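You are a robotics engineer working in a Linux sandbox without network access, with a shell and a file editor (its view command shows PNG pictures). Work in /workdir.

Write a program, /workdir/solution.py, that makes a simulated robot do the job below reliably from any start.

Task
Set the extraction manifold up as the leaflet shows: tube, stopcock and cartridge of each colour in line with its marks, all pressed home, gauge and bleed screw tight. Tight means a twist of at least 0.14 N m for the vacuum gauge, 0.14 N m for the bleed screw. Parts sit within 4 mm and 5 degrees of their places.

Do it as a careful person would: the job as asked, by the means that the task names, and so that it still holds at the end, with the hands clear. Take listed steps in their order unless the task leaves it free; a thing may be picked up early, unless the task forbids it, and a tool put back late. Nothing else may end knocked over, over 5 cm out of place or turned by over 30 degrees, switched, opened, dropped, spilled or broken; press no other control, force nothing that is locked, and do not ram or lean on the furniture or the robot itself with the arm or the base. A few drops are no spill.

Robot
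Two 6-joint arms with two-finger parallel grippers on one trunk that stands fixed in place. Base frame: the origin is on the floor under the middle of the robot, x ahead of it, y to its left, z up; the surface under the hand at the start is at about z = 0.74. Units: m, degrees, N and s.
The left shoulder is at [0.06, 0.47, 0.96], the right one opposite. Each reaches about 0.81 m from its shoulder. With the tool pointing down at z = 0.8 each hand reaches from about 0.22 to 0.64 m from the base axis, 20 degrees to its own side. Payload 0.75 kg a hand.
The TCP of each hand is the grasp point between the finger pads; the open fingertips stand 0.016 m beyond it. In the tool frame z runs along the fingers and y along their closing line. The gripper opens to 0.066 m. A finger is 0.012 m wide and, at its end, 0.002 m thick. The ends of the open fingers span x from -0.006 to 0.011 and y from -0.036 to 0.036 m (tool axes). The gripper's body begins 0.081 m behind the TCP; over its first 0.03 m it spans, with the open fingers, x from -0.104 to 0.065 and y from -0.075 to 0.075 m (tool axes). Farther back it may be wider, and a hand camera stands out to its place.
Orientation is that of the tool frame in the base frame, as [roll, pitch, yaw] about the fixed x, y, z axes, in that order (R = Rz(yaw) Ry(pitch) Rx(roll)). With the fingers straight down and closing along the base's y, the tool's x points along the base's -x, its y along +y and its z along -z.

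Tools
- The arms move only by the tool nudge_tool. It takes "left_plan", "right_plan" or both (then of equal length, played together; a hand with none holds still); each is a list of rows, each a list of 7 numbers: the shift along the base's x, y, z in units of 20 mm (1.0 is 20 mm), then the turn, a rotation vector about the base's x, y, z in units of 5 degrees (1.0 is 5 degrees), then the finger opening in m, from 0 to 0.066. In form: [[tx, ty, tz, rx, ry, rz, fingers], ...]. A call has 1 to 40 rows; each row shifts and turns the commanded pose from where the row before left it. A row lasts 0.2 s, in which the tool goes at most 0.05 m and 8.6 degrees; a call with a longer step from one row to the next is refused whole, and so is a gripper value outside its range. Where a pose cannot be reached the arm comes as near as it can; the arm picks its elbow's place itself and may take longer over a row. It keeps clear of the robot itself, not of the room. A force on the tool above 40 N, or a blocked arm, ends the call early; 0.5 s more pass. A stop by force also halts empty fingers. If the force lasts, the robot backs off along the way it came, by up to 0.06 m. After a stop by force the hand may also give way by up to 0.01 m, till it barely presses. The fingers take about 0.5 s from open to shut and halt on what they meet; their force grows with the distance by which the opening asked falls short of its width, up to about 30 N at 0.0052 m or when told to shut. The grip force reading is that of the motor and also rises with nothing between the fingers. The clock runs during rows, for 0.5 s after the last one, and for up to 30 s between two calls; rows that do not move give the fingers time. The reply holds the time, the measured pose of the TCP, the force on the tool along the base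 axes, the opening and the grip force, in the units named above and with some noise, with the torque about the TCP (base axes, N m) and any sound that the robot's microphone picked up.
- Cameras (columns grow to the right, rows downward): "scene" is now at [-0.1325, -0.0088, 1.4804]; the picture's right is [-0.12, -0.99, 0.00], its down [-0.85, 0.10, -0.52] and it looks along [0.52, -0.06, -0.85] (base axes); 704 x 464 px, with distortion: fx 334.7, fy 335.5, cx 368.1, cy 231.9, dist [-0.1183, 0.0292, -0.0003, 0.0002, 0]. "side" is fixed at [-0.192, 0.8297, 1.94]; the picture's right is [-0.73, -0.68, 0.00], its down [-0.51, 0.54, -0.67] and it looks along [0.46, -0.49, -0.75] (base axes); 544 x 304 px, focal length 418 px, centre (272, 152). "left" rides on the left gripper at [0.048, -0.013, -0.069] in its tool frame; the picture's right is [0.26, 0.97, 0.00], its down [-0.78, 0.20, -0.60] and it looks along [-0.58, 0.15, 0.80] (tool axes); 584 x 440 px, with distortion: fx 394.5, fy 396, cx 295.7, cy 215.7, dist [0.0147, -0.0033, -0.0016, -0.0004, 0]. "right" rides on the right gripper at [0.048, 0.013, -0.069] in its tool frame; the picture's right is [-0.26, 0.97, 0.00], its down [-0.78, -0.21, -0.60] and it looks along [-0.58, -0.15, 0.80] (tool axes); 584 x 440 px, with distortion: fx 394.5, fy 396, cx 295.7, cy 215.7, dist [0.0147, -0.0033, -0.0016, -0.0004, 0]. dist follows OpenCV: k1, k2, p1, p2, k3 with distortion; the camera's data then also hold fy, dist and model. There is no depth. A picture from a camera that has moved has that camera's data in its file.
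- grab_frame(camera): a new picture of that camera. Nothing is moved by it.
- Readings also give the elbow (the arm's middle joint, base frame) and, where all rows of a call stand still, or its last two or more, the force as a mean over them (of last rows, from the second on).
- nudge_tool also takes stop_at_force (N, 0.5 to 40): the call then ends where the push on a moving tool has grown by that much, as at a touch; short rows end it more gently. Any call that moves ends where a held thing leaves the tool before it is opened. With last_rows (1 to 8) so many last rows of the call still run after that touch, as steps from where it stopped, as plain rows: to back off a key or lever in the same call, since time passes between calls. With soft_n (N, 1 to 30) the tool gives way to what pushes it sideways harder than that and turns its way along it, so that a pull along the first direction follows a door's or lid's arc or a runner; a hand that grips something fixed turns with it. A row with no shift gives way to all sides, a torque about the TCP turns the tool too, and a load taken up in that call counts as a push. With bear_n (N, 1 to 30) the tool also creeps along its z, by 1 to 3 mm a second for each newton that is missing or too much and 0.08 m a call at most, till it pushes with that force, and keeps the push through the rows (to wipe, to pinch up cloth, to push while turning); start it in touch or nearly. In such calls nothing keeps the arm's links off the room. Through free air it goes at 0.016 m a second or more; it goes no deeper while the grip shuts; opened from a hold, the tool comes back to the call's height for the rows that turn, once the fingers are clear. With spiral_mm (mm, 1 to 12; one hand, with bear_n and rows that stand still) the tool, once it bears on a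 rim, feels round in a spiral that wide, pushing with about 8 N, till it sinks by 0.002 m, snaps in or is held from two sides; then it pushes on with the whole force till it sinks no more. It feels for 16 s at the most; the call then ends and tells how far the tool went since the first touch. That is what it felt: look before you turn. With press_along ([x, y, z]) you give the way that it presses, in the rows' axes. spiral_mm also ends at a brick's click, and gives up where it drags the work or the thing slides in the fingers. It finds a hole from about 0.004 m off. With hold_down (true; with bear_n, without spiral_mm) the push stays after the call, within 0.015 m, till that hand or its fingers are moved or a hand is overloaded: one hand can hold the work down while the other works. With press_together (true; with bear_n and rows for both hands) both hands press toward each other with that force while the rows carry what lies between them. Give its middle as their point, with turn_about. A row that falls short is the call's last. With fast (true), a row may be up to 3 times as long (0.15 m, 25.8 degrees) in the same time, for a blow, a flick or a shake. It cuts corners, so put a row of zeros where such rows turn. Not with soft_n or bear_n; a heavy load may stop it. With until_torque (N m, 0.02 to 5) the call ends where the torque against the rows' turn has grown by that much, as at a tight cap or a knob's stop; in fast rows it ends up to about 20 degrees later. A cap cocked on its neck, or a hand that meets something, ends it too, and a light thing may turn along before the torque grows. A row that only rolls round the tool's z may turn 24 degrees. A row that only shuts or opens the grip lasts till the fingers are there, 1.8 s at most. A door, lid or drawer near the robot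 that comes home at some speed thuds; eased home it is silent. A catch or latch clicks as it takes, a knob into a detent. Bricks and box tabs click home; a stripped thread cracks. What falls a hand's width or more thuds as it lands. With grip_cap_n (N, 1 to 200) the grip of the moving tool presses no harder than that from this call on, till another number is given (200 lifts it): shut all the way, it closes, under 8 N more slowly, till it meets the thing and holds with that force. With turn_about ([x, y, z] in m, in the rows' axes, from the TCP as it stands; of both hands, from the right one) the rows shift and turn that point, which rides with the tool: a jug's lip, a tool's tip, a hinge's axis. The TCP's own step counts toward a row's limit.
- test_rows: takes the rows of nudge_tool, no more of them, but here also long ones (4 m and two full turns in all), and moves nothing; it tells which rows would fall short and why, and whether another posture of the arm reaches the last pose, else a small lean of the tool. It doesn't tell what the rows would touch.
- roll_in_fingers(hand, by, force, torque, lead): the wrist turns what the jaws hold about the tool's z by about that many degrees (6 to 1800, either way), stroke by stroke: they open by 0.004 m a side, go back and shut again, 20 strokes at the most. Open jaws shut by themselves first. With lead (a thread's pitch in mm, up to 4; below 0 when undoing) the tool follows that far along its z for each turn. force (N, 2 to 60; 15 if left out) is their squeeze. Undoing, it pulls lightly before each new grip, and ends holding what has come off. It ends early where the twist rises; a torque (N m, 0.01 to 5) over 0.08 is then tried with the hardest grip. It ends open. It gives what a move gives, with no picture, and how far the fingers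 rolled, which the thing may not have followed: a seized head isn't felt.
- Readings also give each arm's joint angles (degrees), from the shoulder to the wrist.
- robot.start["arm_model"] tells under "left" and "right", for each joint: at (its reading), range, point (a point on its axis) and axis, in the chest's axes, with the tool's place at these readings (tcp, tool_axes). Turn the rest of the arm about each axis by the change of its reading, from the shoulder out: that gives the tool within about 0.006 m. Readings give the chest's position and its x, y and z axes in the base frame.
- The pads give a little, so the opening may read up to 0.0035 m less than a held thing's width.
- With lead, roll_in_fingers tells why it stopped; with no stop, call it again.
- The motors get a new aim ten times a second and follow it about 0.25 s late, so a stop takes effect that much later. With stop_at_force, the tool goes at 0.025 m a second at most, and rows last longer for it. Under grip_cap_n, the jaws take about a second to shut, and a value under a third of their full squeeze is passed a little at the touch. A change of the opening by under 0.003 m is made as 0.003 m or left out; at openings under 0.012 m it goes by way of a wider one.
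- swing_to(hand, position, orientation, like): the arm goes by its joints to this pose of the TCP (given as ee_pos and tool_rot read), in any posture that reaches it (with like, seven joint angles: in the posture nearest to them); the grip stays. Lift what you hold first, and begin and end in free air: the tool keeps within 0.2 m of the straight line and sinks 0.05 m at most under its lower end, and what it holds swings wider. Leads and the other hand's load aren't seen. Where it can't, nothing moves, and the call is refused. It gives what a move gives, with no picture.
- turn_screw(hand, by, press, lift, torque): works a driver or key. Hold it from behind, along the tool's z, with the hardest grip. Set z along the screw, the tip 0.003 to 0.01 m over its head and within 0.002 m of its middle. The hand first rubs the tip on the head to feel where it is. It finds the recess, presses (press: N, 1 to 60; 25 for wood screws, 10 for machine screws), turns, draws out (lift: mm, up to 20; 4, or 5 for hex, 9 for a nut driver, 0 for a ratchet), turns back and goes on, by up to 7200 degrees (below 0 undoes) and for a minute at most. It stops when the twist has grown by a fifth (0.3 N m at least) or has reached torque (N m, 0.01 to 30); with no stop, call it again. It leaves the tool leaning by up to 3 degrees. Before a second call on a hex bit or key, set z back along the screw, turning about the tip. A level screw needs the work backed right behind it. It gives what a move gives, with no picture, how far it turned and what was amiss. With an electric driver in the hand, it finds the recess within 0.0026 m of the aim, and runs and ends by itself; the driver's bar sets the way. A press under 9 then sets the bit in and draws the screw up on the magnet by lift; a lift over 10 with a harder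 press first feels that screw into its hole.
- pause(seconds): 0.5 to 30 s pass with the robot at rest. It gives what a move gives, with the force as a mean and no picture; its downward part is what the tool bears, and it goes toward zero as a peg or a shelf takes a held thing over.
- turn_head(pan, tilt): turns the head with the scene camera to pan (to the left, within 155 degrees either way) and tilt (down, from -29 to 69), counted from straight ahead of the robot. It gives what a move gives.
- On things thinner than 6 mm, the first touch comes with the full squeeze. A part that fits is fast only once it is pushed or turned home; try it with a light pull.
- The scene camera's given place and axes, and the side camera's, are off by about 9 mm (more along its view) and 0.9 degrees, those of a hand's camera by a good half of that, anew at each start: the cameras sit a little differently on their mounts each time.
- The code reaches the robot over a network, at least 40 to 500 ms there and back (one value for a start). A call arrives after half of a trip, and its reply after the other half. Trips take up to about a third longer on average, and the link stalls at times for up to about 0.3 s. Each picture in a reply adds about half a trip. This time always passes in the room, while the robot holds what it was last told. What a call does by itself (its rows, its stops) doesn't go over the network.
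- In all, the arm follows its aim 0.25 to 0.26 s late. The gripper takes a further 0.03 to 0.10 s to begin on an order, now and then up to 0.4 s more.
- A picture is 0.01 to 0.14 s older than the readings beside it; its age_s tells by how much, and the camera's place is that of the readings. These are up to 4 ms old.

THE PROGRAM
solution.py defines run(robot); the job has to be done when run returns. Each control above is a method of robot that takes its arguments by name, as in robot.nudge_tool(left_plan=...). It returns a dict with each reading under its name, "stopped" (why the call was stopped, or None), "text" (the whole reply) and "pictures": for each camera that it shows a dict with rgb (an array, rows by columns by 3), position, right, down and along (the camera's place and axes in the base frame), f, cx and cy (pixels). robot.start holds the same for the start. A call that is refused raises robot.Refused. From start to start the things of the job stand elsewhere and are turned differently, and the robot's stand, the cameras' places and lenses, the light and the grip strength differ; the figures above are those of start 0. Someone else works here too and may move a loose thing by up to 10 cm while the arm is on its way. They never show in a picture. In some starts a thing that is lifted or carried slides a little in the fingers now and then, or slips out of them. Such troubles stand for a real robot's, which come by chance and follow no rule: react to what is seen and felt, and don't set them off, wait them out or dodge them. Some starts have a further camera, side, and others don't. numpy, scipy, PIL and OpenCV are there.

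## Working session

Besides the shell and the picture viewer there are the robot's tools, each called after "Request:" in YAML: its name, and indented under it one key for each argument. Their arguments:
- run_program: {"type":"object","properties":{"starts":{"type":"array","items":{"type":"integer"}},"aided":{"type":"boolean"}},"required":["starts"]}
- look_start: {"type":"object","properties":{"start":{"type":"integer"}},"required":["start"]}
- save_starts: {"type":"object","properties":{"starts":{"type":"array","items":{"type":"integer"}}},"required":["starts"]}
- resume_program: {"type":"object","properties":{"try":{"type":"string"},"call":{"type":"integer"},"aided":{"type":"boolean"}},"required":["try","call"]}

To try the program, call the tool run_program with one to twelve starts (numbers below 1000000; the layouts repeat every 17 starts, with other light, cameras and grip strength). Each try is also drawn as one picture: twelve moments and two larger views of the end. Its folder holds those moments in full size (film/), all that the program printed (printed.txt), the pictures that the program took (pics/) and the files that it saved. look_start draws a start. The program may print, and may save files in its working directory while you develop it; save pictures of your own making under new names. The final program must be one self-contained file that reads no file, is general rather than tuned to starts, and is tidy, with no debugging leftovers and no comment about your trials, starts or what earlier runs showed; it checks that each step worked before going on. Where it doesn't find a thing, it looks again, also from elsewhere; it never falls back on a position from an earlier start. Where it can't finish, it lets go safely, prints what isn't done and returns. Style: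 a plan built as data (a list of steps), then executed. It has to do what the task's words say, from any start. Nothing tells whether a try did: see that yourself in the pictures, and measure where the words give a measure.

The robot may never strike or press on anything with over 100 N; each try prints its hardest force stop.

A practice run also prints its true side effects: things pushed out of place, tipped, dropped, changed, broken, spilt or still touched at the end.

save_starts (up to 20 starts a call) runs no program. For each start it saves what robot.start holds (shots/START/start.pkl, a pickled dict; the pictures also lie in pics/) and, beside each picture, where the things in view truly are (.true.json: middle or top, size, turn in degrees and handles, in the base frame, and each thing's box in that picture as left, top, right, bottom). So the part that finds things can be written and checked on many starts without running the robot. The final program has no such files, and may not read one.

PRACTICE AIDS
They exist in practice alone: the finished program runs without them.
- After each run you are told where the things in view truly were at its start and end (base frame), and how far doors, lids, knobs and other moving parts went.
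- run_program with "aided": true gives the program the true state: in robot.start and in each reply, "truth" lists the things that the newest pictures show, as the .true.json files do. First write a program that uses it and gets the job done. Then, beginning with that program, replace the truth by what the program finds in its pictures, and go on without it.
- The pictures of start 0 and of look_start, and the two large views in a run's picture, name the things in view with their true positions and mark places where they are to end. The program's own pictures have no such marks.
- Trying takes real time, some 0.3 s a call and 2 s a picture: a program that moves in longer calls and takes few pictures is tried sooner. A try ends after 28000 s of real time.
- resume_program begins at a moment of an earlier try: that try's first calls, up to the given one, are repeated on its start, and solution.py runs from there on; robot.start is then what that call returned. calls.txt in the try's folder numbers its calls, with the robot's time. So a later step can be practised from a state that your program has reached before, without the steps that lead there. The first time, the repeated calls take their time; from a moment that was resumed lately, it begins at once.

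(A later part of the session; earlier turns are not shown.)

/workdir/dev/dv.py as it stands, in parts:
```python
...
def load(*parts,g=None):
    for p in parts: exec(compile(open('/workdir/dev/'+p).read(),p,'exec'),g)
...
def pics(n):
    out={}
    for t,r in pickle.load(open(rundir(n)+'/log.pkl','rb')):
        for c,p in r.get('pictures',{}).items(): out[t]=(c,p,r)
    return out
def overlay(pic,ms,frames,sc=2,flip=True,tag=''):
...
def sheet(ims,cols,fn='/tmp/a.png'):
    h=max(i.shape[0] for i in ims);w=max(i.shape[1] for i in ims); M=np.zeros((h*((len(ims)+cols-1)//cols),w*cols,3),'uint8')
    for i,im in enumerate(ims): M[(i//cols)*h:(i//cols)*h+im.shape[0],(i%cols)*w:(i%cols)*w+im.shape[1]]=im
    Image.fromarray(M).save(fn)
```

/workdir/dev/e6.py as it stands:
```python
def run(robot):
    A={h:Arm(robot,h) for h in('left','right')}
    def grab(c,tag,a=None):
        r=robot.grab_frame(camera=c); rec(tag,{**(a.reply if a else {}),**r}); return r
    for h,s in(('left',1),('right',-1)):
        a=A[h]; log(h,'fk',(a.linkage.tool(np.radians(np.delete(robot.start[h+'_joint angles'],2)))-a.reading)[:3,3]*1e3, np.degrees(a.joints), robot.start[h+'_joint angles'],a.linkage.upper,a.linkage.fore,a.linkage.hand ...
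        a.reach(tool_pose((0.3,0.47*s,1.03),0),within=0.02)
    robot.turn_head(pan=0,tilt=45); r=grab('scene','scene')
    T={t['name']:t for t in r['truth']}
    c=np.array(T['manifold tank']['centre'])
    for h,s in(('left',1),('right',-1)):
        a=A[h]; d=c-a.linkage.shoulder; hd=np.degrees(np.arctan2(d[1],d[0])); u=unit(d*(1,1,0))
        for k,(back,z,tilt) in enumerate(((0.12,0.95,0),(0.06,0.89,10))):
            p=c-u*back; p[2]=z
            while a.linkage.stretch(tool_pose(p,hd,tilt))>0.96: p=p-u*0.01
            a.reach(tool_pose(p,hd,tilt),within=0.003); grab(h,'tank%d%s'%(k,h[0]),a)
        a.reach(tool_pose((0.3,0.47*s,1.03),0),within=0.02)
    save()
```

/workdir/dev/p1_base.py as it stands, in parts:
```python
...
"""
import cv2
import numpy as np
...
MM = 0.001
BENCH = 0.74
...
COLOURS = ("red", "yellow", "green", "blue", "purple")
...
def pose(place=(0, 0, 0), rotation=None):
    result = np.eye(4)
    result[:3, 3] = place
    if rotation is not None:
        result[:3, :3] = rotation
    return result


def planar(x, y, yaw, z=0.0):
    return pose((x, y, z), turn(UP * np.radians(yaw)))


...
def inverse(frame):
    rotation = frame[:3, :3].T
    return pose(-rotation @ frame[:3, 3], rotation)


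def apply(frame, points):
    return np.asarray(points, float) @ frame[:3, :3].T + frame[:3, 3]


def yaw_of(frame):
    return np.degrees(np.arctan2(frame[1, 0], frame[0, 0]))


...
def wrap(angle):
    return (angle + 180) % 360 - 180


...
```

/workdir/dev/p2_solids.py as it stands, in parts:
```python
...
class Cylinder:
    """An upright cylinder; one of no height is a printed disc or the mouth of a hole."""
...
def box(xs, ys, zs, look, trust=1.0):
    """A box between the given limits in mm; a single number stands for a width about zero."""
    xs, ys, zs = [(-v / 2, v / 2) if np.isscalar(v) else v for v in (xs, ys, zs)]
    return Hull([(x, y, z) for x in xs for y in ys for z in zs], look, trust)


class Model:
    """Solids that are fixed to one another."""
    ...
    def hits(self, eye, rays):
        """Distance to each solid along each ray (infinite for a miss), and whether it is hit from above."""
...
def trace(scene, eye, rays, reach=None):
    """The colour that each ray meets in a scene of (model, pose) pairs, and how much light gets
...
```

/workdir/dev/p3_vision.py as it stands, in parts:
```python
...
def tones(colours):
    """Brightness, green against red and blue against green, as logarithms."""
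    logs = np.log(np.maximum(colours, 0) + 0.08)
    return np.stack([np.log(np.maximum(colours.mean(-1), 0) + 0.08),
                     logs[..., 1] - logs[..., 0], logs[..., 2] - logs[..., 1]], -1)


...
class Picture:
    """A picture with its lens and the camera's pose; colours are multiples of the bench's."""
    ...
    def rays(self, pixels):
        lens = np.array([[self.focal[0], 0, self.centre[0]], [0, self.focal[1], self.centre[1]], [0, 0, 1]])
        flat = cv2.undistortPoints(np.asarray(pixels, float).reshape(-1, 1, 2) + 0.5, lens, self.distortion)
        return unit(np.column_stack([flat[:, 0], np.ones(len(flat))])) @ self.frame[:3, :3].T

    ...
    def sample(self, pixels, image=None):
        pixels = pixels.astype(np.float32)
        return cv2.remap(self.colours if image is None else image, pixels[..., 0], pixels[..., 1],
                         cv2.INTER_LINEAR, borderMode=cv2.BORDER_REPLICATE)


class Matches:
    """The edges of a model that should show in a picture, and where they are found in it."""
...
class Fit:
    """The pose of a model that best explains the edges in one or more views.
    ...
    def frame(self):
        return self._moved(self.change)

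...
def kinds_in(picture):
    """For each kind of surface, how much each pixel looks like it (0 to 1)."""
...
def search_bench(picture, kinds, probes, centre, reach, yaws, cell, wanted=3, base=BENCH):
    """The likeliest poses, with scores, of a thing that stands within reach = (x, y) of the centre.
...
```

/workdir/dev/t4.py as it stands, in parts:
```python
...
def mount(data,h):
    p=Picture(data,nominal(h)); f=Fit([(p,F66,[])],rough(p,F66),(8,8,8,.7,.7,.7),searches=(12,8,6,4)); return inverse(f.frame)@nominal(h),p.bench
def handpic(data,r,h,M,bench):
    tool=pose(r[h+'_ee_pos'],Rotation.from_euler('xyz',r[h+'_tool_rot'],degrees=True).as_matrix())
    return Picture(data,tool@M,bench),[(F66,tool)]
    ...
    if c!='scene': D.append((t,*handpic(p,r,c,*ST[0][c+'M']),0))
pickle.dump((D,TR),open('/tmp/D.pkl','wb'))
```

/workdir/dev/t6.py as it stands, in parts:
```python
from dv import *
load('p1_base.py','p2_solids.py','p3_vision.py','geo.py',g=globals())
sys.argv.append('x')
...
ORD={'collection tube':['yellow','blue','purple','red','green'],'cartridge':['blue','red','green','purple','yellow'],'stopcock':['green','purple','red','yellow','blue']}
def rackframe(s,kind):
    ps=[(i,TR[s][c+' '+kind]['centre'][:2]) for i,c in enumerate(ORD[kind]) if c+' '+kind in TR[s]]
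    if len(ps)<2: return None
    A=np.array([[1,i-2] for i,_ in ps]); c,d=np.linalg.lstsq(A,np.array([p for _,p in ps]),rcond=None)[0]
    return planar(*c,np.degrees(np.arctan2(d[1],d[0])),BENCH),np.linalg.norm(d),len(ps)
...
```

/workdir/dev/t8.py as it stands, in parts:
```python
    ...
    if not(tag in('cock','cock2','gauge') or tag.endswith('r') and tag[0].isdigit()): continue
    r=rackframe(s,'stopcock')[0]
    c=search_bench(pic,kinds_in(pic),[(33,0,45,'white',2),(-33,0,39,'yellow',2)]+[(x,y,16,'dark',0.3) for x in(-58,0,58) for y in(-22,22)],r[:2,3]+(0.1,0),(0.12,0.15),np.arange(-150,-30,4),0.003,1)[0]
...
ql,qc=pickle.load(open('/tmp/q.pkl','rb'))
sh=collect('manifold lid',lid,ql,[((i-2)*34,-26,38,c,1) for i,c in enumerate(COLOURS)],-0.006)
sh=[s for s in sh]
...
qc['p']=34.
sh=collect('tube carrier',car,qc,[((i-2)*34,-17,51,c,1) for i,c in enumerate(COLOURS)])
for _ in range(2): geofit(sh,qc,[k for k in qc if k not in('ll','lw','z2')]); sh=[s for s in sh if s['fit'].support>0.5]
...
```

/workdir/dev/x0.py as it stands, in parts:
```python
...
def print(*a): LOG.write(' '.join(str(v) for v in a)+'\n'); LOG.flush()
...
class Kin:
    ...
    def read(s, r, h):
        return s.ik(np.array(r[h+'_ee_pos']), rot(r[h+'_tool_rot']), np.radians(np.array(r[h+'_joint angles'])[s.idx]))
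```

```bash
cd /workdir/dev; cat ../runs/009_start0/log.txt; cat ../runs/009_start1/calls.txt | cut -c1-150; cat > t9.py <<'E'
from dv import *
ims=[]
for s in range(9):
    a=pics('009_start%d'%s)['scene'][1]['rgb'][60:290,130:590]; ims.append(cv2.resize(a,None,fx=1.3,fy=1.3,interpolation=cv2.INTER_CUBIC))
sheet(ims,3)
E
python t9.py
```

```text
left fk [  -0.015 -387.231    0.013] [ 32.311   3.953 101.962   0.12   76.141  32.264] [-32.3, 4.0, 0.0, 101.9, -0.2, 76.2, -32.3] 0.30582063370544504 0.2999608307762865 0.19973151979595008 11.22568097894406
right fk [-0.126 -0.173  0.047] [40.449  6.7   87.508  0.019 86.432 40.346] [40.4, 6.7, 0.0, 87.5, 0.1, 86.5, 40.3] 0.30586778189276487 0.3000140830027817 0.19981233695645523 11.227790439263318
1 2.6 s nudge_tool
2 5.6 s nudge_tool
3 6.8 s turn_head
4 6.9 s grab_frame
5 11.6 s nudge_tool
6 12.8 s nudge_tool
7 12.9 s grab_frame
8 14.8 s nudge_tool
9 16.0 s nudge_tool
10 17.2 s nudge_tool
11 18.4 s nudge_tool
12 19.6 s nudge_tool
13 20.9 s nudge_tool
14 20.9 s grab_frame
15 26.0 s nudge_tool
16 30.2 s nudge_tool
17 31.4 s nudge_tool
18 32.6 s nudge_tool
19 33.9 s nudge_tool
20 34.0 s grab_frame
21 35.8 s nudge_tool
22 35.9 s grab_frame
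23 40.6 s nudge_tool
```

View /tmp/a.png

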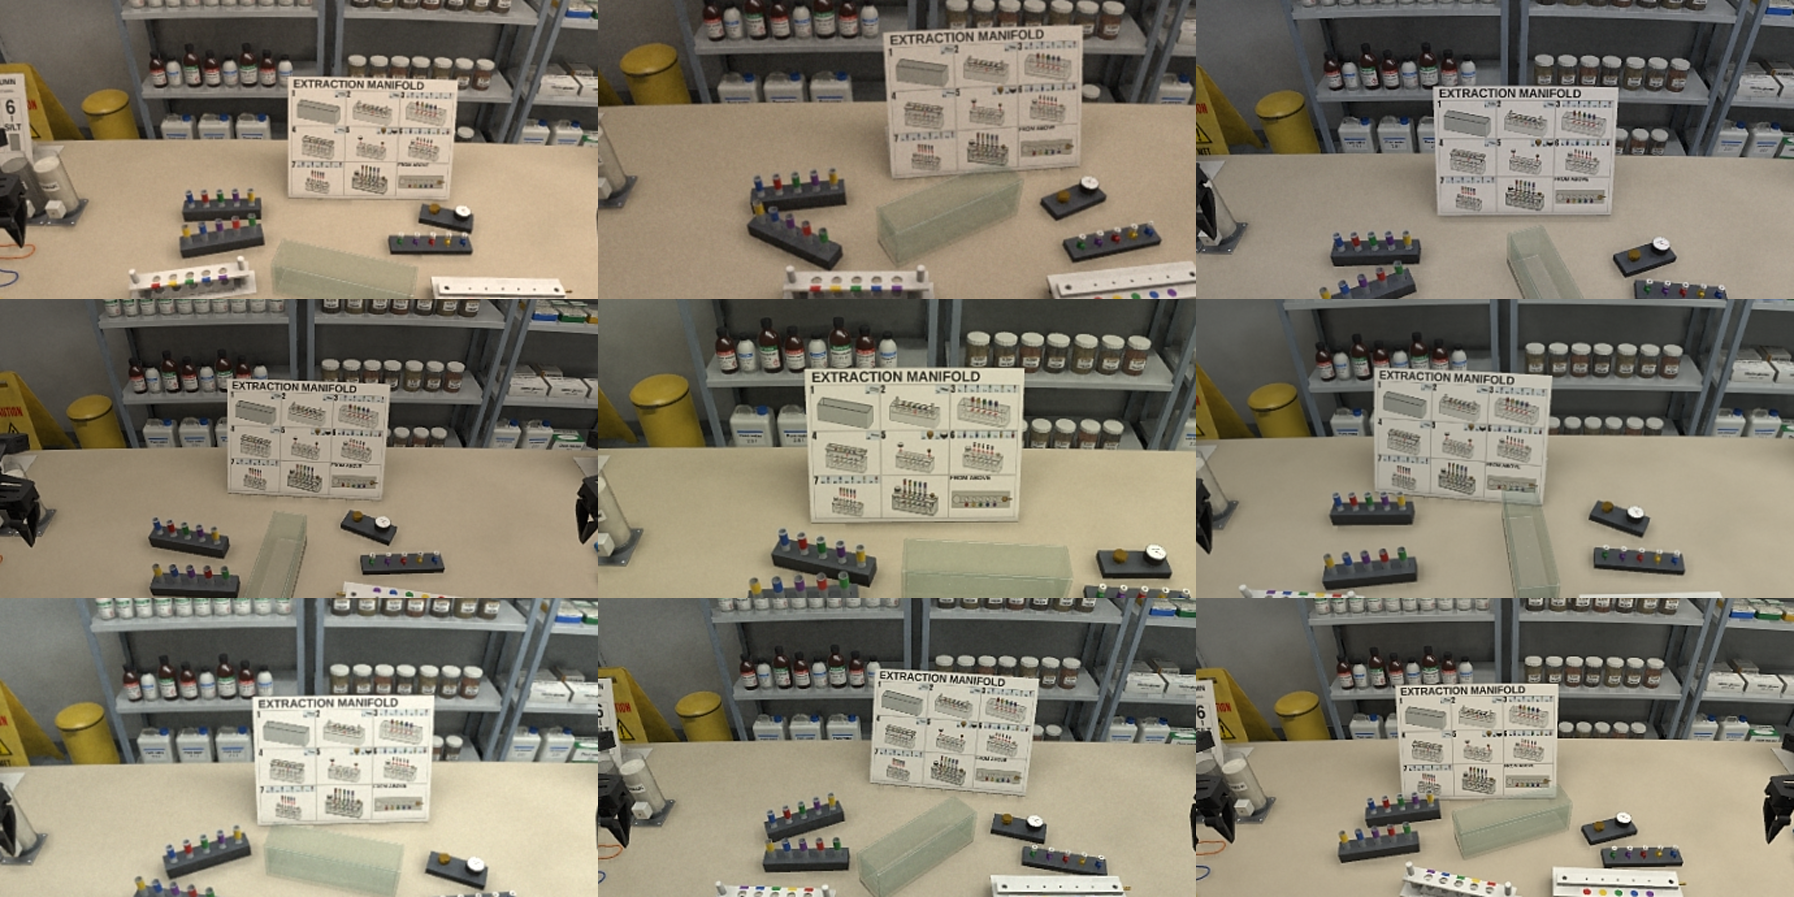

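```bash
cd /workdir/dev; cat > p4_things.py <<'E'
# ----------------------------------------------------------------------------------------------
# The things on the bench (sizes in mm; each has its origin under its middle)
# ----------------------------------------------------------------------------------------------

Part = namedtuple("Part", "kind colour")
GAUGE, BLEED = Part("gauge", "black"), Part("bleed screw", "brass")
PORT_PITCH, RACK_PITCH, THREAD_X = 34, 37, 116
TANK_FLOOR, TANK_RIM, LID_LEGS, LID_TOP, CARRIER_TOP = 6, 95, 28, 50, 52


def part_solids(part, x=0, z=0):
    """The solids of a small part whose lowest point is at x, z."""
    def ring(diameter, bottom, top, look, trust=1.0):
        return Cylinder(x, 0, diameter, z + bottom, z + top, look, trust)

    if part.kind == "tube":
        return [ring(16, 4, 50, "clear", 0.5), ring(16, 50, 73.5, part.colour), ring(16, 73.5, 75, "clear", 0.2)]
    if part.kind == "cartridge":
        return [ring(4, 0, 10, "clear", 0.3), ring(15.3, 12, 44, "clear", 0.5), ring(15.3, 44, 70, part.colour),
                ring(15.3, 70, 72.5, "clear", 0.2), ring(20, 72.5, 74, "clear", 0.2)]
    if part.kind == "stopcock":
        return [ring(4, 0, 8, "white", 0.3), ring(12, 8, 26, part.colour), ring(12, 26, 36, "white"),
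                box((x - 1.4, x + 1.4), (-14.6, -10.7), (z + 10.4, z + 25.5), part.colour, 0.5),
                box((x - 3, x + 3), (-10.7, 0), (z + 15, z + 21), part.colour, 0)]
    if part.kind == "gauge":
        return [ring(10, 0, 17, "brass", 0), ring(40, 17, 35, "black"), ring(36, 35, 35, "white")]
    return [ring(10, 0, 17, "brass", 0), ring(25.4, 17, 29, "brass")]


class Thing:
    """Something that stands on the bench, with the small parts that it holds."""

    def __init__(self, name, size, solids, probes, symmetric=False):
        self.name, self.size, self.solids, self.own_probes = name, size, solids, probes
        self.symmetric = symmetric
        self.holds = {}
        self.frame = None
        self._models = {}

    @property
    def model(self):
        key = frozenset(self.holds.items())
        if key not in self._models:
            parts = [solid for part, seat in self.holds.items() for solid in part_solids(part, *seat)]
            self._models[key] = Model(self.solids + parts)
        return self._models[key]

    @property
    def probes(self):
        """Points of the thing, with the kind of surface that shows there."""
        marks = {"tube": (62, "vivid"), "cartridge": (58, "vivid"), "stopcock": (17, "vivid"),
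                 "gauge": (35, "white"), "bleed screw": (27, "yellow")}
        return self.own_probes + [(x, 0, z + marks[part.kind][0], marks[part.kind][1], 2)
                                  for part, (x, z) in self.holds.items()]

    def seat(self, part):
        x, z = self.holds[part]
        return pose((x * MM, 0, z * MM))


def grid(xs, ys, zs, kind, weight=1.0):
    return [(x, y, z, kind, weight) for x in xs for y in ys for z in zs]


def make_tank():
    solids = [box(268, 66, (0, TANK_FLOOR), "glass", 0.3)]
    for side in (1, -1):
        solids += [box(280, (side * 33, side * 39), (0, TANK_RIM), "glass"),
                   box((side * 134, side * 140), 66, (0, TANK_RIM), "glass")]
    probes = grid((-132, -90, -45, 0, 45, 90, 132), (-33, 33), (8, 48, 87), "tinted")
    return Thing("tank", (280, 78, TANK_RIM), solids, probes, symmetric=True)


def make_carrier():
    solids = [box(265, 63, (0, 4), "white"), box(246, 43, (46.5, CARRIER_TOP), "white"),
              box(170, 28, (4, 18), "grey", 0)]
    solids += [Cylinder(side * 108, 0, 14, 4, 84, "white") for side in (1, -1)]
    probes = grid((-112, -88, -51, -17, 17, 51, 88, 112), (-14, 0, 14), (CARRIER_TOP,), "white", 0.4)
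    probes += grid((-125, 125), (-24, 24), (4,), "white", 0.5)
    for index, colour in enumerate(COLOURS):
        x = (index - 2) * PORT_PITCH
        solids += [Cylinder(x, 0, 17.5, CARRIER_TOP, CARRIER_TOP, "grey", 0.4),
                   box((x - 9, x + 9), (-21.6, -10.2), (46.5, CARRIER_TOP + 0.1), colour)]
        probes += [(x, -16, CARRIER_TOP, colour, 2), (x, 0, CARRIER_TOP, "dark", 0.6)]
    return Thing("carrier", (265, 63, 84), solids, probes)


def make_lid():
    solids = [box(280, 78, (30, 38), "white"), box(279, 77, (LID_LEGS, 30), "black", 0),
              box(265, 26, (38, LID_TOP), "white"), box((132, 152), 6, (41, 47), "brass", 0)]
    solids += [Cylinder(x, y, 8, 1, LID_LEGS, "black", 0.5) for x in (-129, 129) for y in (-28, 28)]
    solids += [Cylinder(x, 0, 11, LID_TOP, LID_TOP, "grey", 0.5) for x in (-THREAD_X, THREAD_X)]
    probes = grid((-130, -95, 95, 130), (-30, 30), (38,), "white") + grid((-51, -17, 17, 51), (0, 30), (44,), "white")
    for index, colour in enumerate(COLOURS):
        x = (index - 2) * PORT_PITCH
        solids += [Cylinder(x, -26, 16.8, 38, 38, colour), Cylinder(x, 0, 4.6, LID_TOP, LID_TOP, "dark", 0.3)]
        probes.append((x, -26, 38, colour, 3))
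    return Thing("lid", (304, 78, LID_TOP), solids, probes)


# For each kind of rack: its length, width and height, and how high above the bench its parts stand.
RACKS = {"tube": (190, 44, 30, 4), "cartridge": (190, 44, 34, 4), "stopcock": (190, 48, 16, 8),
         "screw": (130, 56, 18, 10)}


def make_rack(kind, colours=COLOURS):
    length, width, height, foot = RACKS[kind]
    xs, ys = np.linspace(-1, 1, 6) * (length / 2 - 6), (6 - width / 2, width / 2 - 6)
    probes = grid(xs, ys, (3, height), "dark", 0.5)
    probes += grid((-length / 2 - 12, length / 2 + 12), (0,), (height // 2,), "dark", -1)
    rack = Thing(kind + " rack", (length, width, height), [box(length, width, (0, height), "dark")], probes)
    if kind == "screw":
        rack.holds = {BLEED: (-33, foot), GAUGE: (33, foot)}
    else:
        rack.holds = {Part(kind, colour): ((index - 2) * RACK_PITCH, foot) for index, colour in enumerate(colours)}
    return rack
E
sed -i 's/^import cv2$/from collections import namedtuple\n\nimport cv2/' p1_base.py
cat > t10.py <<'E'
from dv import *
load('p1_base.py','p2_solids.py','p3_vision.py','p4_things.py','geo.py',g=globals())
D,TR=pickle.load(open('/tmp/D.pkl','rb'))
ims=[]
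for s in range(9):
    pic=Picture(pics('009_start%d'%s)['scene'][1]); K=kinds_in(pic); out=[]; ms=[]; fs=[]; t0=time.time()
    for th,name in((make_tank(),'manifold tank'),(make_carrier(),'tube carrier'),(make_lid(),'manifold lid'),(make_rack('tube'),0),(make_rack('stopcock'),0),(make_rack('screw'),0)):
        c=search_bench(pic,K,th.probes,(0.48,0),(0.3,0.58),np.arange(0,360,4),0.004,3)
        o=th.name[:6]+' '+'/'.join('%.2f'%x[0] for x in c)
        if name:
            f=Fit([(pic,th.model,[])],c[0][1],(8,8,2,.5,.5,4),searches=(4,3,3)); t=TR[s][name]; ms+=f.matches; fs.append(f.frame)
            o+=' s%.2f n%d e(%.0f %.0f %.1f)'%(f.support,f.count,*(f.frame[:2,3]-t['centre'][:2])*1e3,(yaw_of(f.frame)-t['yaw']+90)%180-90 if th.symmetric else wrap(yaw_of(f.frame)-t['yaw']))
        else: o+=' (%.2f %.2f)'%tuple(c[0][1][:2,3])
        out.append(o)
    print(s,'%.1fs'%(time.time()-t0),' | '.join(out))
    if s in(1,4,6,8): ims.append(overlay(pic,ms,fs,2,False)[350:750,300:1180]); ims.append((np.dstack([K['white'],K['tinted'],K['dark']])*255).astype('uint8').repeat(2,0).repeat(2,1)[350:750,300:1180])
sheet(ims,2)
E
python t10.py
```

```text
0 0.3s tank 0.98/0.88/0.85 s0.49 n36 e(2 -4 -0.9) | carrie 0.82/0.74/0.44 s0.69 n96 e(2 -1 -0.2) | lid 1.00/0.65/0.45 s0.86 n88 e(-5 1 -1.1) | tube r 1.00/0.98/0.77 (0.56 0.20) | stopco 0.91/0.84/0.80 (0.56 -0.28) | screw  0.89/0.69/0.69 (0.64 -0.34)
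1 0.4s tank 0.99/0.91/0.90 s0.26 n27 e(27 2 0.9) | carrie 0.80/0.75/0.46 s0.62 n110 e(12 4 0.6) | lid 1.00/0.66/0.45 s0.88 n103 e(16 14 0.5) | tube r 0.94/0.88/0.76 (0.70 0.22) | stopco 0.85/0.80/0.72 (0.73 0.23) | screw  0.88/0.72/0.70 (0.70 -0.34)
2 0.3s tank 0.94/0.86/0.82 s0.59 n83 e(12 -7 -0.5) | carrie 0.92/0.79/0.47 s0.73 n105 e(6 -2 -0.6) | lid 1.00/0.67/0.47 s0.89 n102 e(5 -4 0.0) | tube r 1.00/0.95/0.78 (0.41 0.28) | stopco 0.93/0.87/0.83 (0.42 -0.37) | screw  0.86/0.76/0.72 (0.52 -0.31)
3 0.3s tank 0.90/0.86/0.82 s0.65 n30 e(21 5 0.3) | carrie 0.81/0.80/0.43 s0.61 n81 e(51 -519 170.4) | lid 1.00/0.67/0.45 s0.94 n101 e(18 -2 -0.1) | tube r 0.96/0.86/0.75 (0.42 0.25) | stopco 0.94/0.79/0.75 (0.49 -0.22) | screw  0.87/0.70/0.69 (0.61 -0.15)
4 0.3s tank 0.99/0.88/0.86 s0.57 n56 e(4 0 1.8) | carrie 0.82/0.78/0.46 s0.73 n120 e(2 2 -0.3) | lid 0.99/0.66/0.45 s0.89 n126 e(1 10 -0.3) | tube r 0.99/0.92/0.77 (0.43 0.18) | stopco 0.90/0.85/0.83 (0.43 -0.41) | screw  0.84/0.77/0.72 (0.52 -0.42)
5 0.3s tank 0.88/0.86/0.84 s0.55 n48 e(11 -8 -1.5) | carrie 0.77/0.74/0.46 s0.48 n104 e(-27 -676 -178.9) | lid 0.99/0.63/0.46 s0.86 n103 e(-1 0 -0.3) | tube r 0.98/0.98/0.77 (0.48 0.28) | stopco 0.96/0.86/0.82 (0.52 -0.28) | screw  0.88/0.75/0.73 (0.64 -0.26)
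6 0.3s tank 1.00/0.88/0.88 s0.75 n27 e(-8 4 0.0) | carrie 0.87/0.81/0.43 s0.52 n92 e(-22 -364 -169.8) | lid 0.99/0.67/0.50 s0.96 n116 e(-10 -6 1.0) | tube r 0.99/0.91/0.75 (0.52 0.22) | stopco 0.87/0.83/0.71 (0.54 0.24) | screw  0.85/0.75/0.75 (0.48 -0.32)
7 0.3s tank 0.98/0.89/0.87 s0.10 n5 e(9 -10 -1.9) | carrie 0.79/0.75/0.45 s0.88 n91 e(4 -7 0.4) | lid 1.00/0.70/0.45 s0.76 n91 e(3 -1 0.0) | tube r 0.99/0.98/0.77 (0.50 0.23) | stopco 0.92/0.87/0.78 (0.50 -0.36) | screw  0.90/0.77/0.69 (0.61 -0.27)
8 0.3s tank 1.00/0.90/0.89 s0.58 n19 e(25 7 2.0) | carrie 0.81/0.76/0.43 s0.88 n84 e(16 8 0.0) | lid 1.00/0.63/0.45 s0.75 n102 e(20 15 0.0) | tube r 0.99/0.97/0.78 (0.54 0.30) | stopco 0.88/0.87/0.81 (0.68 0.28) | screw  0.86/0.71/0.70 (0.60 -0.26)
```

View /tmp/a.png

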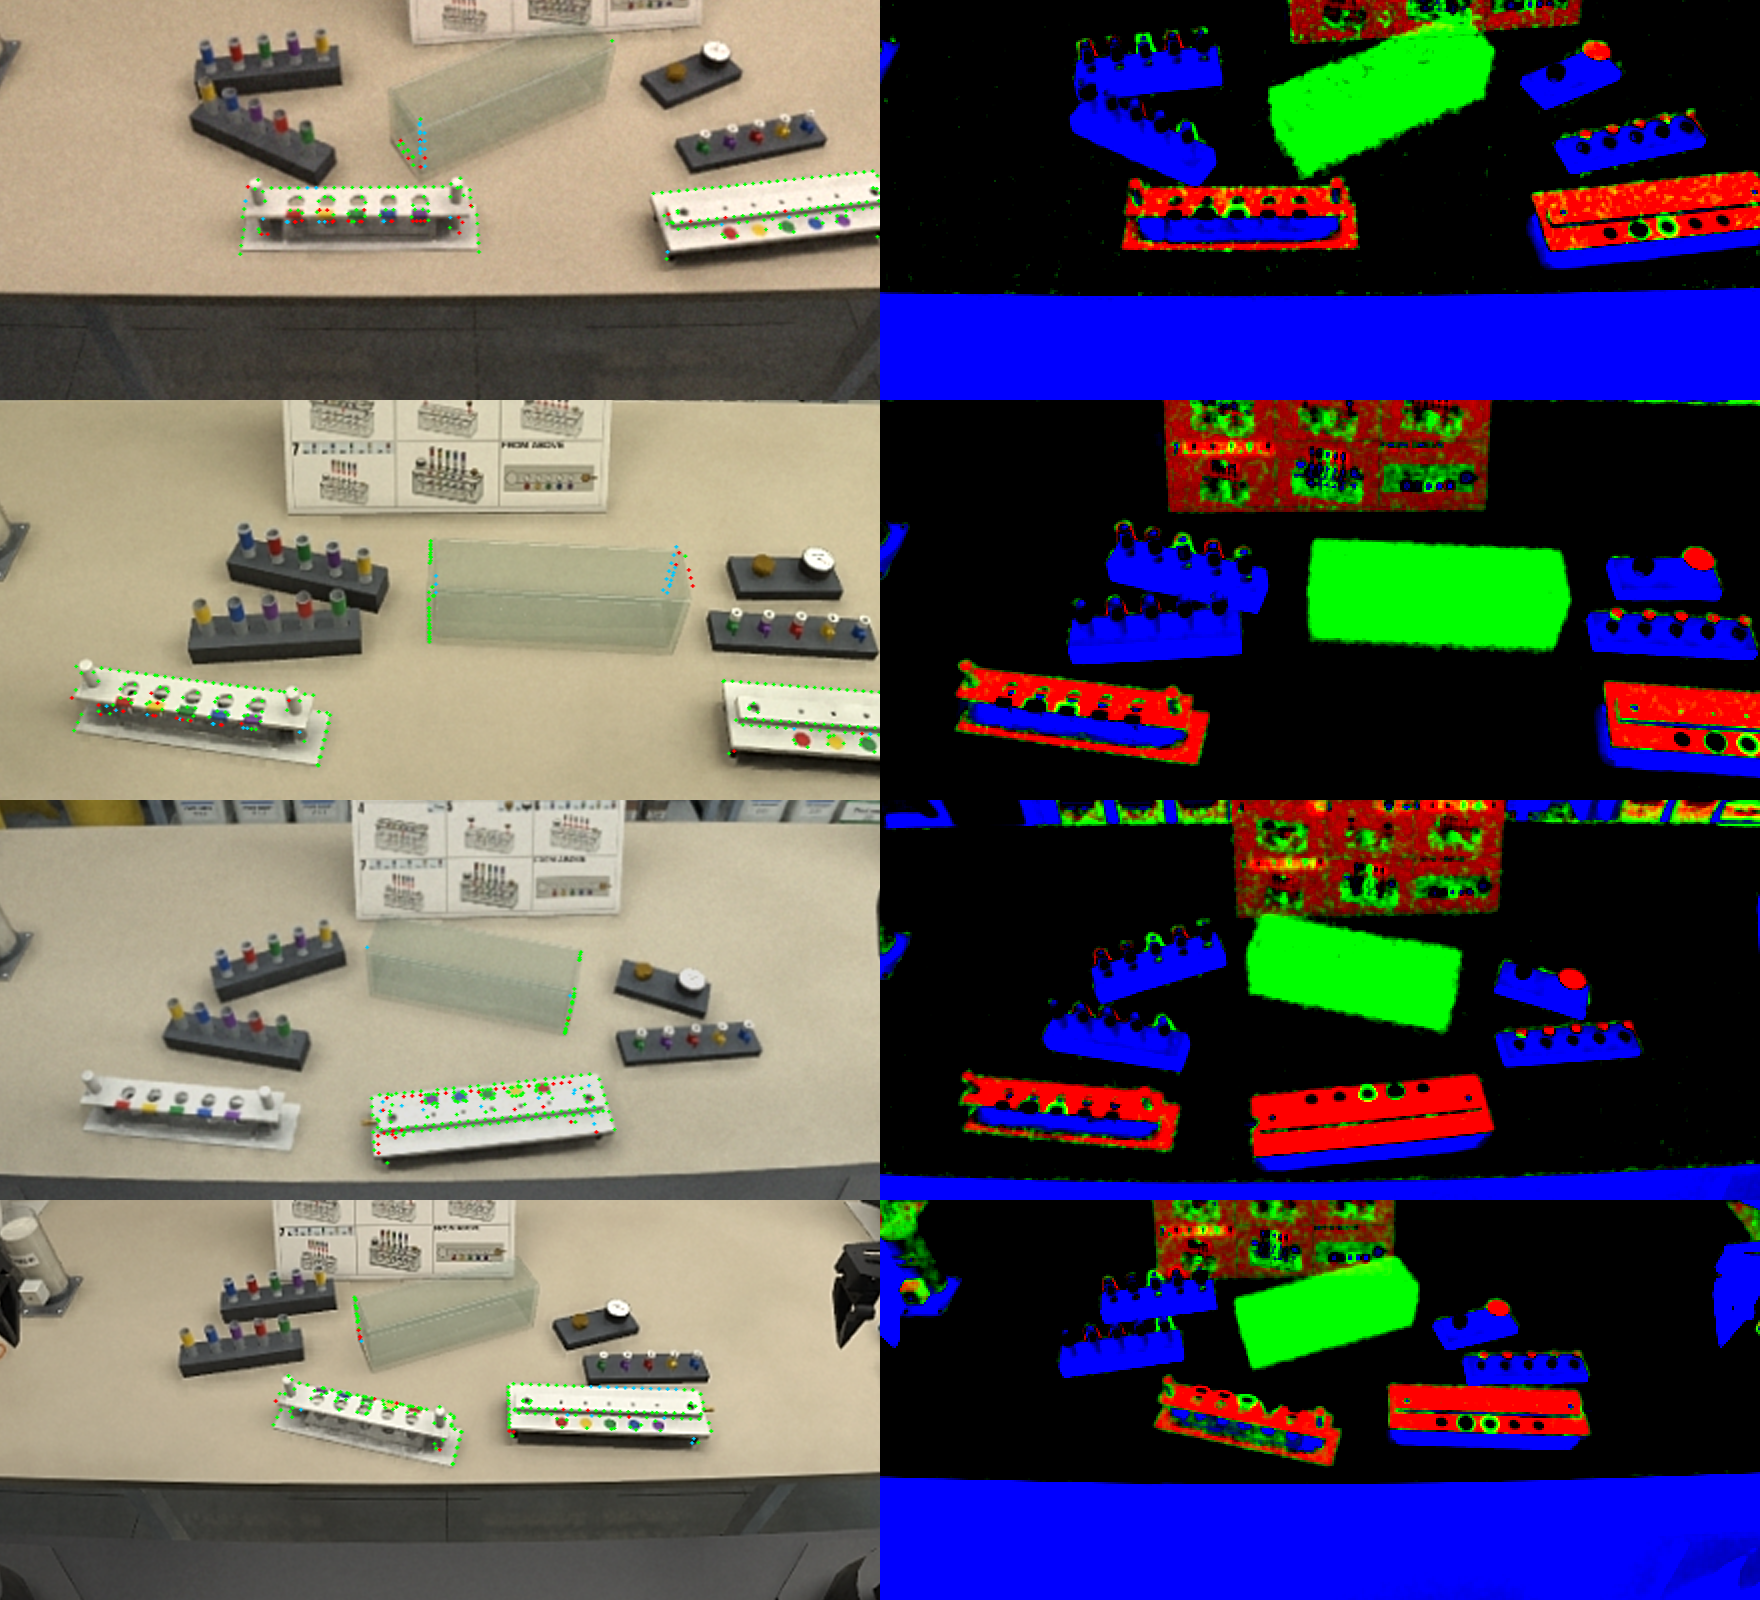

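```bash
cd /workdir/dev; cat > t11.py <<'E'
import sys; sys.argv.append('y')
exec(open('t6.py').read()); load('p4_things.py',g=globals())
exec('def rough'+open('t4.py').read().split('def rough')[1].split('# dataset')[0])
for s in range(9):
    st=pickle.load(open(f'/workdir/shots/{s}/start.pkl','rb')); M={h:mount(st['pictures'][h],h) for h in('left','right')}
    for t,(c,p,r) in pics('009_start%d'%s).items():
        if c!='scene' and s!=6: D.append(('%d%s'%(s,t),*handpic(p,r,c,*M[c]),s))
pickle.dump((D,TR),open('/tmp/D2.pkl','wb'))
acc={}
for tag,pic,others,s in D:
    ths=[(make_rack(k.split()[-1],ORD[k]),rackframe(s,k)[0]) for k in ORD]+[(th,planar(*TR[s][n]['centre'][:2],TR[s][n]['yaw'],BENCH)) for th,n in((make_lid(),'manifold lid'),(make_carrier(),'tube carrier'))]
    for th,f0 in ths:
        if Matches(pic,th.model,f0,others,3).count<250: continue
        c=search_bench(pic,kinds_in(pic),th.probes,f0[:2,3],(.03,.03),yaw_of(f0)+np.arange(-8,9,2),0.002,1)[0][1]
        f=Fit([(pic,th.model,others)],c,(8,8,8,4,4,4),searches=(16,10,6,4))
        if f.support<0.65: continue
        px=np.stack(np.meshgrid(np.arange(4,580,4),np.arange(4,436,4)),-1); rays=pic.rays(px); m=th.model
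        d,top=m.hits(apply(inverse(f.frame),pic.eye),rays@f.frame[:3,:3]); k=d.argmin(1); ok=np.isfinite(d.min(1))&(trace(others,pic.eye,rays)[:,0]>0.9)
        lab=np.where(ok,k*2+top[np.arange(len(k)),k],-1).reshape(px.shape[:2]).astype('f'); core=(cv2.erode(lab,np.ones((3,3)))==cv2.dilate(lab,np.ones((3,3))))&(lab>=0)
        names=[x.look for x in m.rounds]+[x.look for x in m.solids if isinstance(x,Hull)]; col=pic.sample(px)
        for l in np.unique(lab[core]).astype(int): acc.setdefault((names[l//2],th.name[:4],l%2),[]).append(np.median(col[core&(lab==l)],0))
for k in sorted(acc): a=np.array(acc[k]); print(k,len(a),np.median(a,0).round(2),'tones',np.median(tones(a),0).round(2),tones(a).std(0).round(2))
E
python t11.py
cat > t12.py <<'E'
from dv import *
load('p1_base.py','p2_solids.py','p3_vision.py','p4_things.py','geo.py',g=globals())
D,TR=pickle.load(open('/tmp/D2.pkl','rb')); ims=[]
for tag,pic,o,s in D:
    if tag in('0tank0r','2tank1l','4tank1r','7tank0l'):
        t=tones(cv2.GaussianBlur(pic.colours,(0,0),1.0)); ims+=[np.clip(pic.colours*pic.bench,0,255).astype('uint8')[::-1,::-1]]+[cv2.applyColorMap(np.clip((t[...,k]-lo)/(hi-lo)*255,0,255).astype('uint8'),cv2.COLORMAP_TURBO)[::-1,::-1,::-1] for k,lo,hi in((1,-0.03,0.22),(0,-0.4,0.2))]
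sheet(ims,3)
E
python t12.py
```

```text
('blue', 'cart', np.int64(0)) 2 [0.16 0.3  0.69] tones [-0.77  0.48  0.71] [0.03 0.01 0.01]
('blue', 'lid', np.int64(1)) 7 [0.54 0.71 1.27] tones [-0.08  0.26  0.54] [0.12 0.04 0.04]
('blue', 'stop', np.int64(0)) 3 [0.06 0.16 0.37] tones [-1.29  0.52  0.66] [0.04 0.03 0.01]
('blue', 'tube', np.int64(0)) 3 [0.18 0.31 0.67] tones [-0.77  0.42  0.64] [0.01 0.05 0.01]
('brass', 'lid', np.int64(1)) 2 [0.96 0.82 0.35] tones [-0.24 -0.15 -0.79] [0.09 0.01 0.26]
('clear', 'cart', np.int64(0)) 10 [0.54 0.59 0.67] tones [-0.39  0.07  0.13] [0.06 0.01 0.01]
('clear', 'cart', np.int64(1)) 9 [0.61 0.62 0.71] tones [-0.3   0.04  0.11] [0.06 0.04 0.06]
('clear', 'tube', np.int64(0)) 17 [0.52 0.57 0.68] tones [-0.4   0.08  0.14] [0.11 0.01 0.01]
('clear', 'tube', np.int64(1)) 14 [0.54 0.6  0.67] tones [-0.37  0.07  0.13] [0.12 0.04 0.04]
('dark', 'cart', np.int64(0)) 2 [0.22 0.23 0.24] tones [-1.16  0.02  0.04] [0.03 0.   0.  ]
('dark', 'cart', np.int64(1)) 2 [0.4  0.44 0.54] tones [-0.62  0.08  0.18] [0.02 0.   0.  ]
('dark', 'stop', np.int64(0)) 2 [0.17 0.17 0.17] tones [-1.37 -0.   -0.  ] [0.03 0.   0.01]
('dark', 'stop', np.int64(1)) 4 [0.38 0.41 0.5 ] tones [-0.68  0.07  0.16] [0.13 0.01 0.  ]
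('dark', 'tube', np.int64(0)) 3 [0.25 0.25 0.26] tones [-1.1   0.02  0.05] [0.06 0.03 0.02]
('dark', 'tube', np.int64(1)) 4 [0.43 0.48 0.57] tones [-0.56  0.08  0.16] [0.07 0.01 0.01]
('green', 'cart', np.int64(0)) 2 [0.16 0.42 0.21] tones [-1.07  0.74 -0.56] [0.03 0.03 0.  ]
('green', 'lid', np.int64(1)) 7 [0.51 0.9  0.7 ] tones [-0.24  0.49 -0.23] [0.08 0.05 0.05]
('green', 'stop', np.int64(0)) 3 [0.09 0.35 0.17] tones [-1.27  0.89 -0.56] [0.08 0.06 0.04]
('green', 'stop', np.int64(1)) 1 [0.16 0.51 0.25] tones [-0.95  0.89 -0.56] [0. 0. 0.]
('green', 'tube', np.int64(0)) 3 [0.2  0.49 0.26] tones [-0.92  0.65 -0.48] [0.07 0.04 0.02]
('grey', 'lid', np.int64(1)) 2 [0.43 0.44 0.49] tones [-0.69  0.03  0.07] [0.35 0.02 0.03]
('purple', 'cart', np.int64(0)) 2 [0.33 0.18 0.49] tones [-0.88 -0.43  0.77] [0.01 0.02 0.01]
('purple', 'lid', np.int64(1)) 7 [0.8  0.65 1.2 ] tones [-0.03 -0.19  0.58] [0.17 0.05 0.07]
('purple', 'stop', np.int64(0)) 2 [0.25 0.13 0.39] tones [-1.08 -0.46  0.81] [0.03 0.02 0.06]
('purple', 'tube', np.int64(0)) 3 [0.39 0.23 0.58] tones [-0.71 -0.38  0.72] [0.02 0.02 0.05]
('red', 'cart', np.int64(0)) 2 [0.64 0.15 0.13] tones [-0.95 -1.13 -0.1 ] [0.01 0.02 0.01]
('red', 'lid', np.int64(1)) 6 [1.06 0.45 0.5 ] tones [-0.29 -0.76  0.09] [0.18 0.13 0.03]
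('red', 'stop', np.int64(0)) 3 [0.44 0.11 0.09] tones [-1.23 -1.01 -0.1 ] [0.15 0.09 0.04]
('red', 'tube', np.int64(0)) 4 [0.61 0.18 0.16] tones [-0.91 -0.96 -0.1 ] [0.08 0.05 0.04]
('white', 'lid', np.int64(0)) 2 [0.53 0.55 0.59] tones [-0.45  0.03  0.06] [0.06 0.02 0.01]
('white', 'lid', np.int64(1)) 14 [1.22 1.29 1.44] tones [0.33 0.05 0.11] [0.11 0.   0.01]
('white', 'stop', np.int64(0)) 9 [0.52 0.51 0.51] tones [-0.53  0.    0.02] [0.07 0.03 0.04]
('white', 'stop', np.int64(1)) 14 [0.87 0.91 0.99] tones [0.01 0.05 0.08] [0.5  0.03 0.04]
('yellow', 'cart', np.int64(0)) 2 [0.68 0.56 0.1 ] tones [-0.64 -0.16 -1.29] [0.02 0.01 0.05]
('yellow', 'lid', np.int64(1)) 6 [1.28 1.17 0.54] tones [ 0.07 -0.08 -0.64] [0.07 0.   0.09]
('yellow', 'stop', np.int64(0)) 4 [0.52 0.42 0.04] tones [-0.9  -0.18 -1.39] [0.06 0.01 0.03]
('yellow', 'tube', np.int64(0)) 3 [0.79 0.69 0.14] tones [-0.48 -0.15 -1.24] [0.04 0.02 0.11]
```

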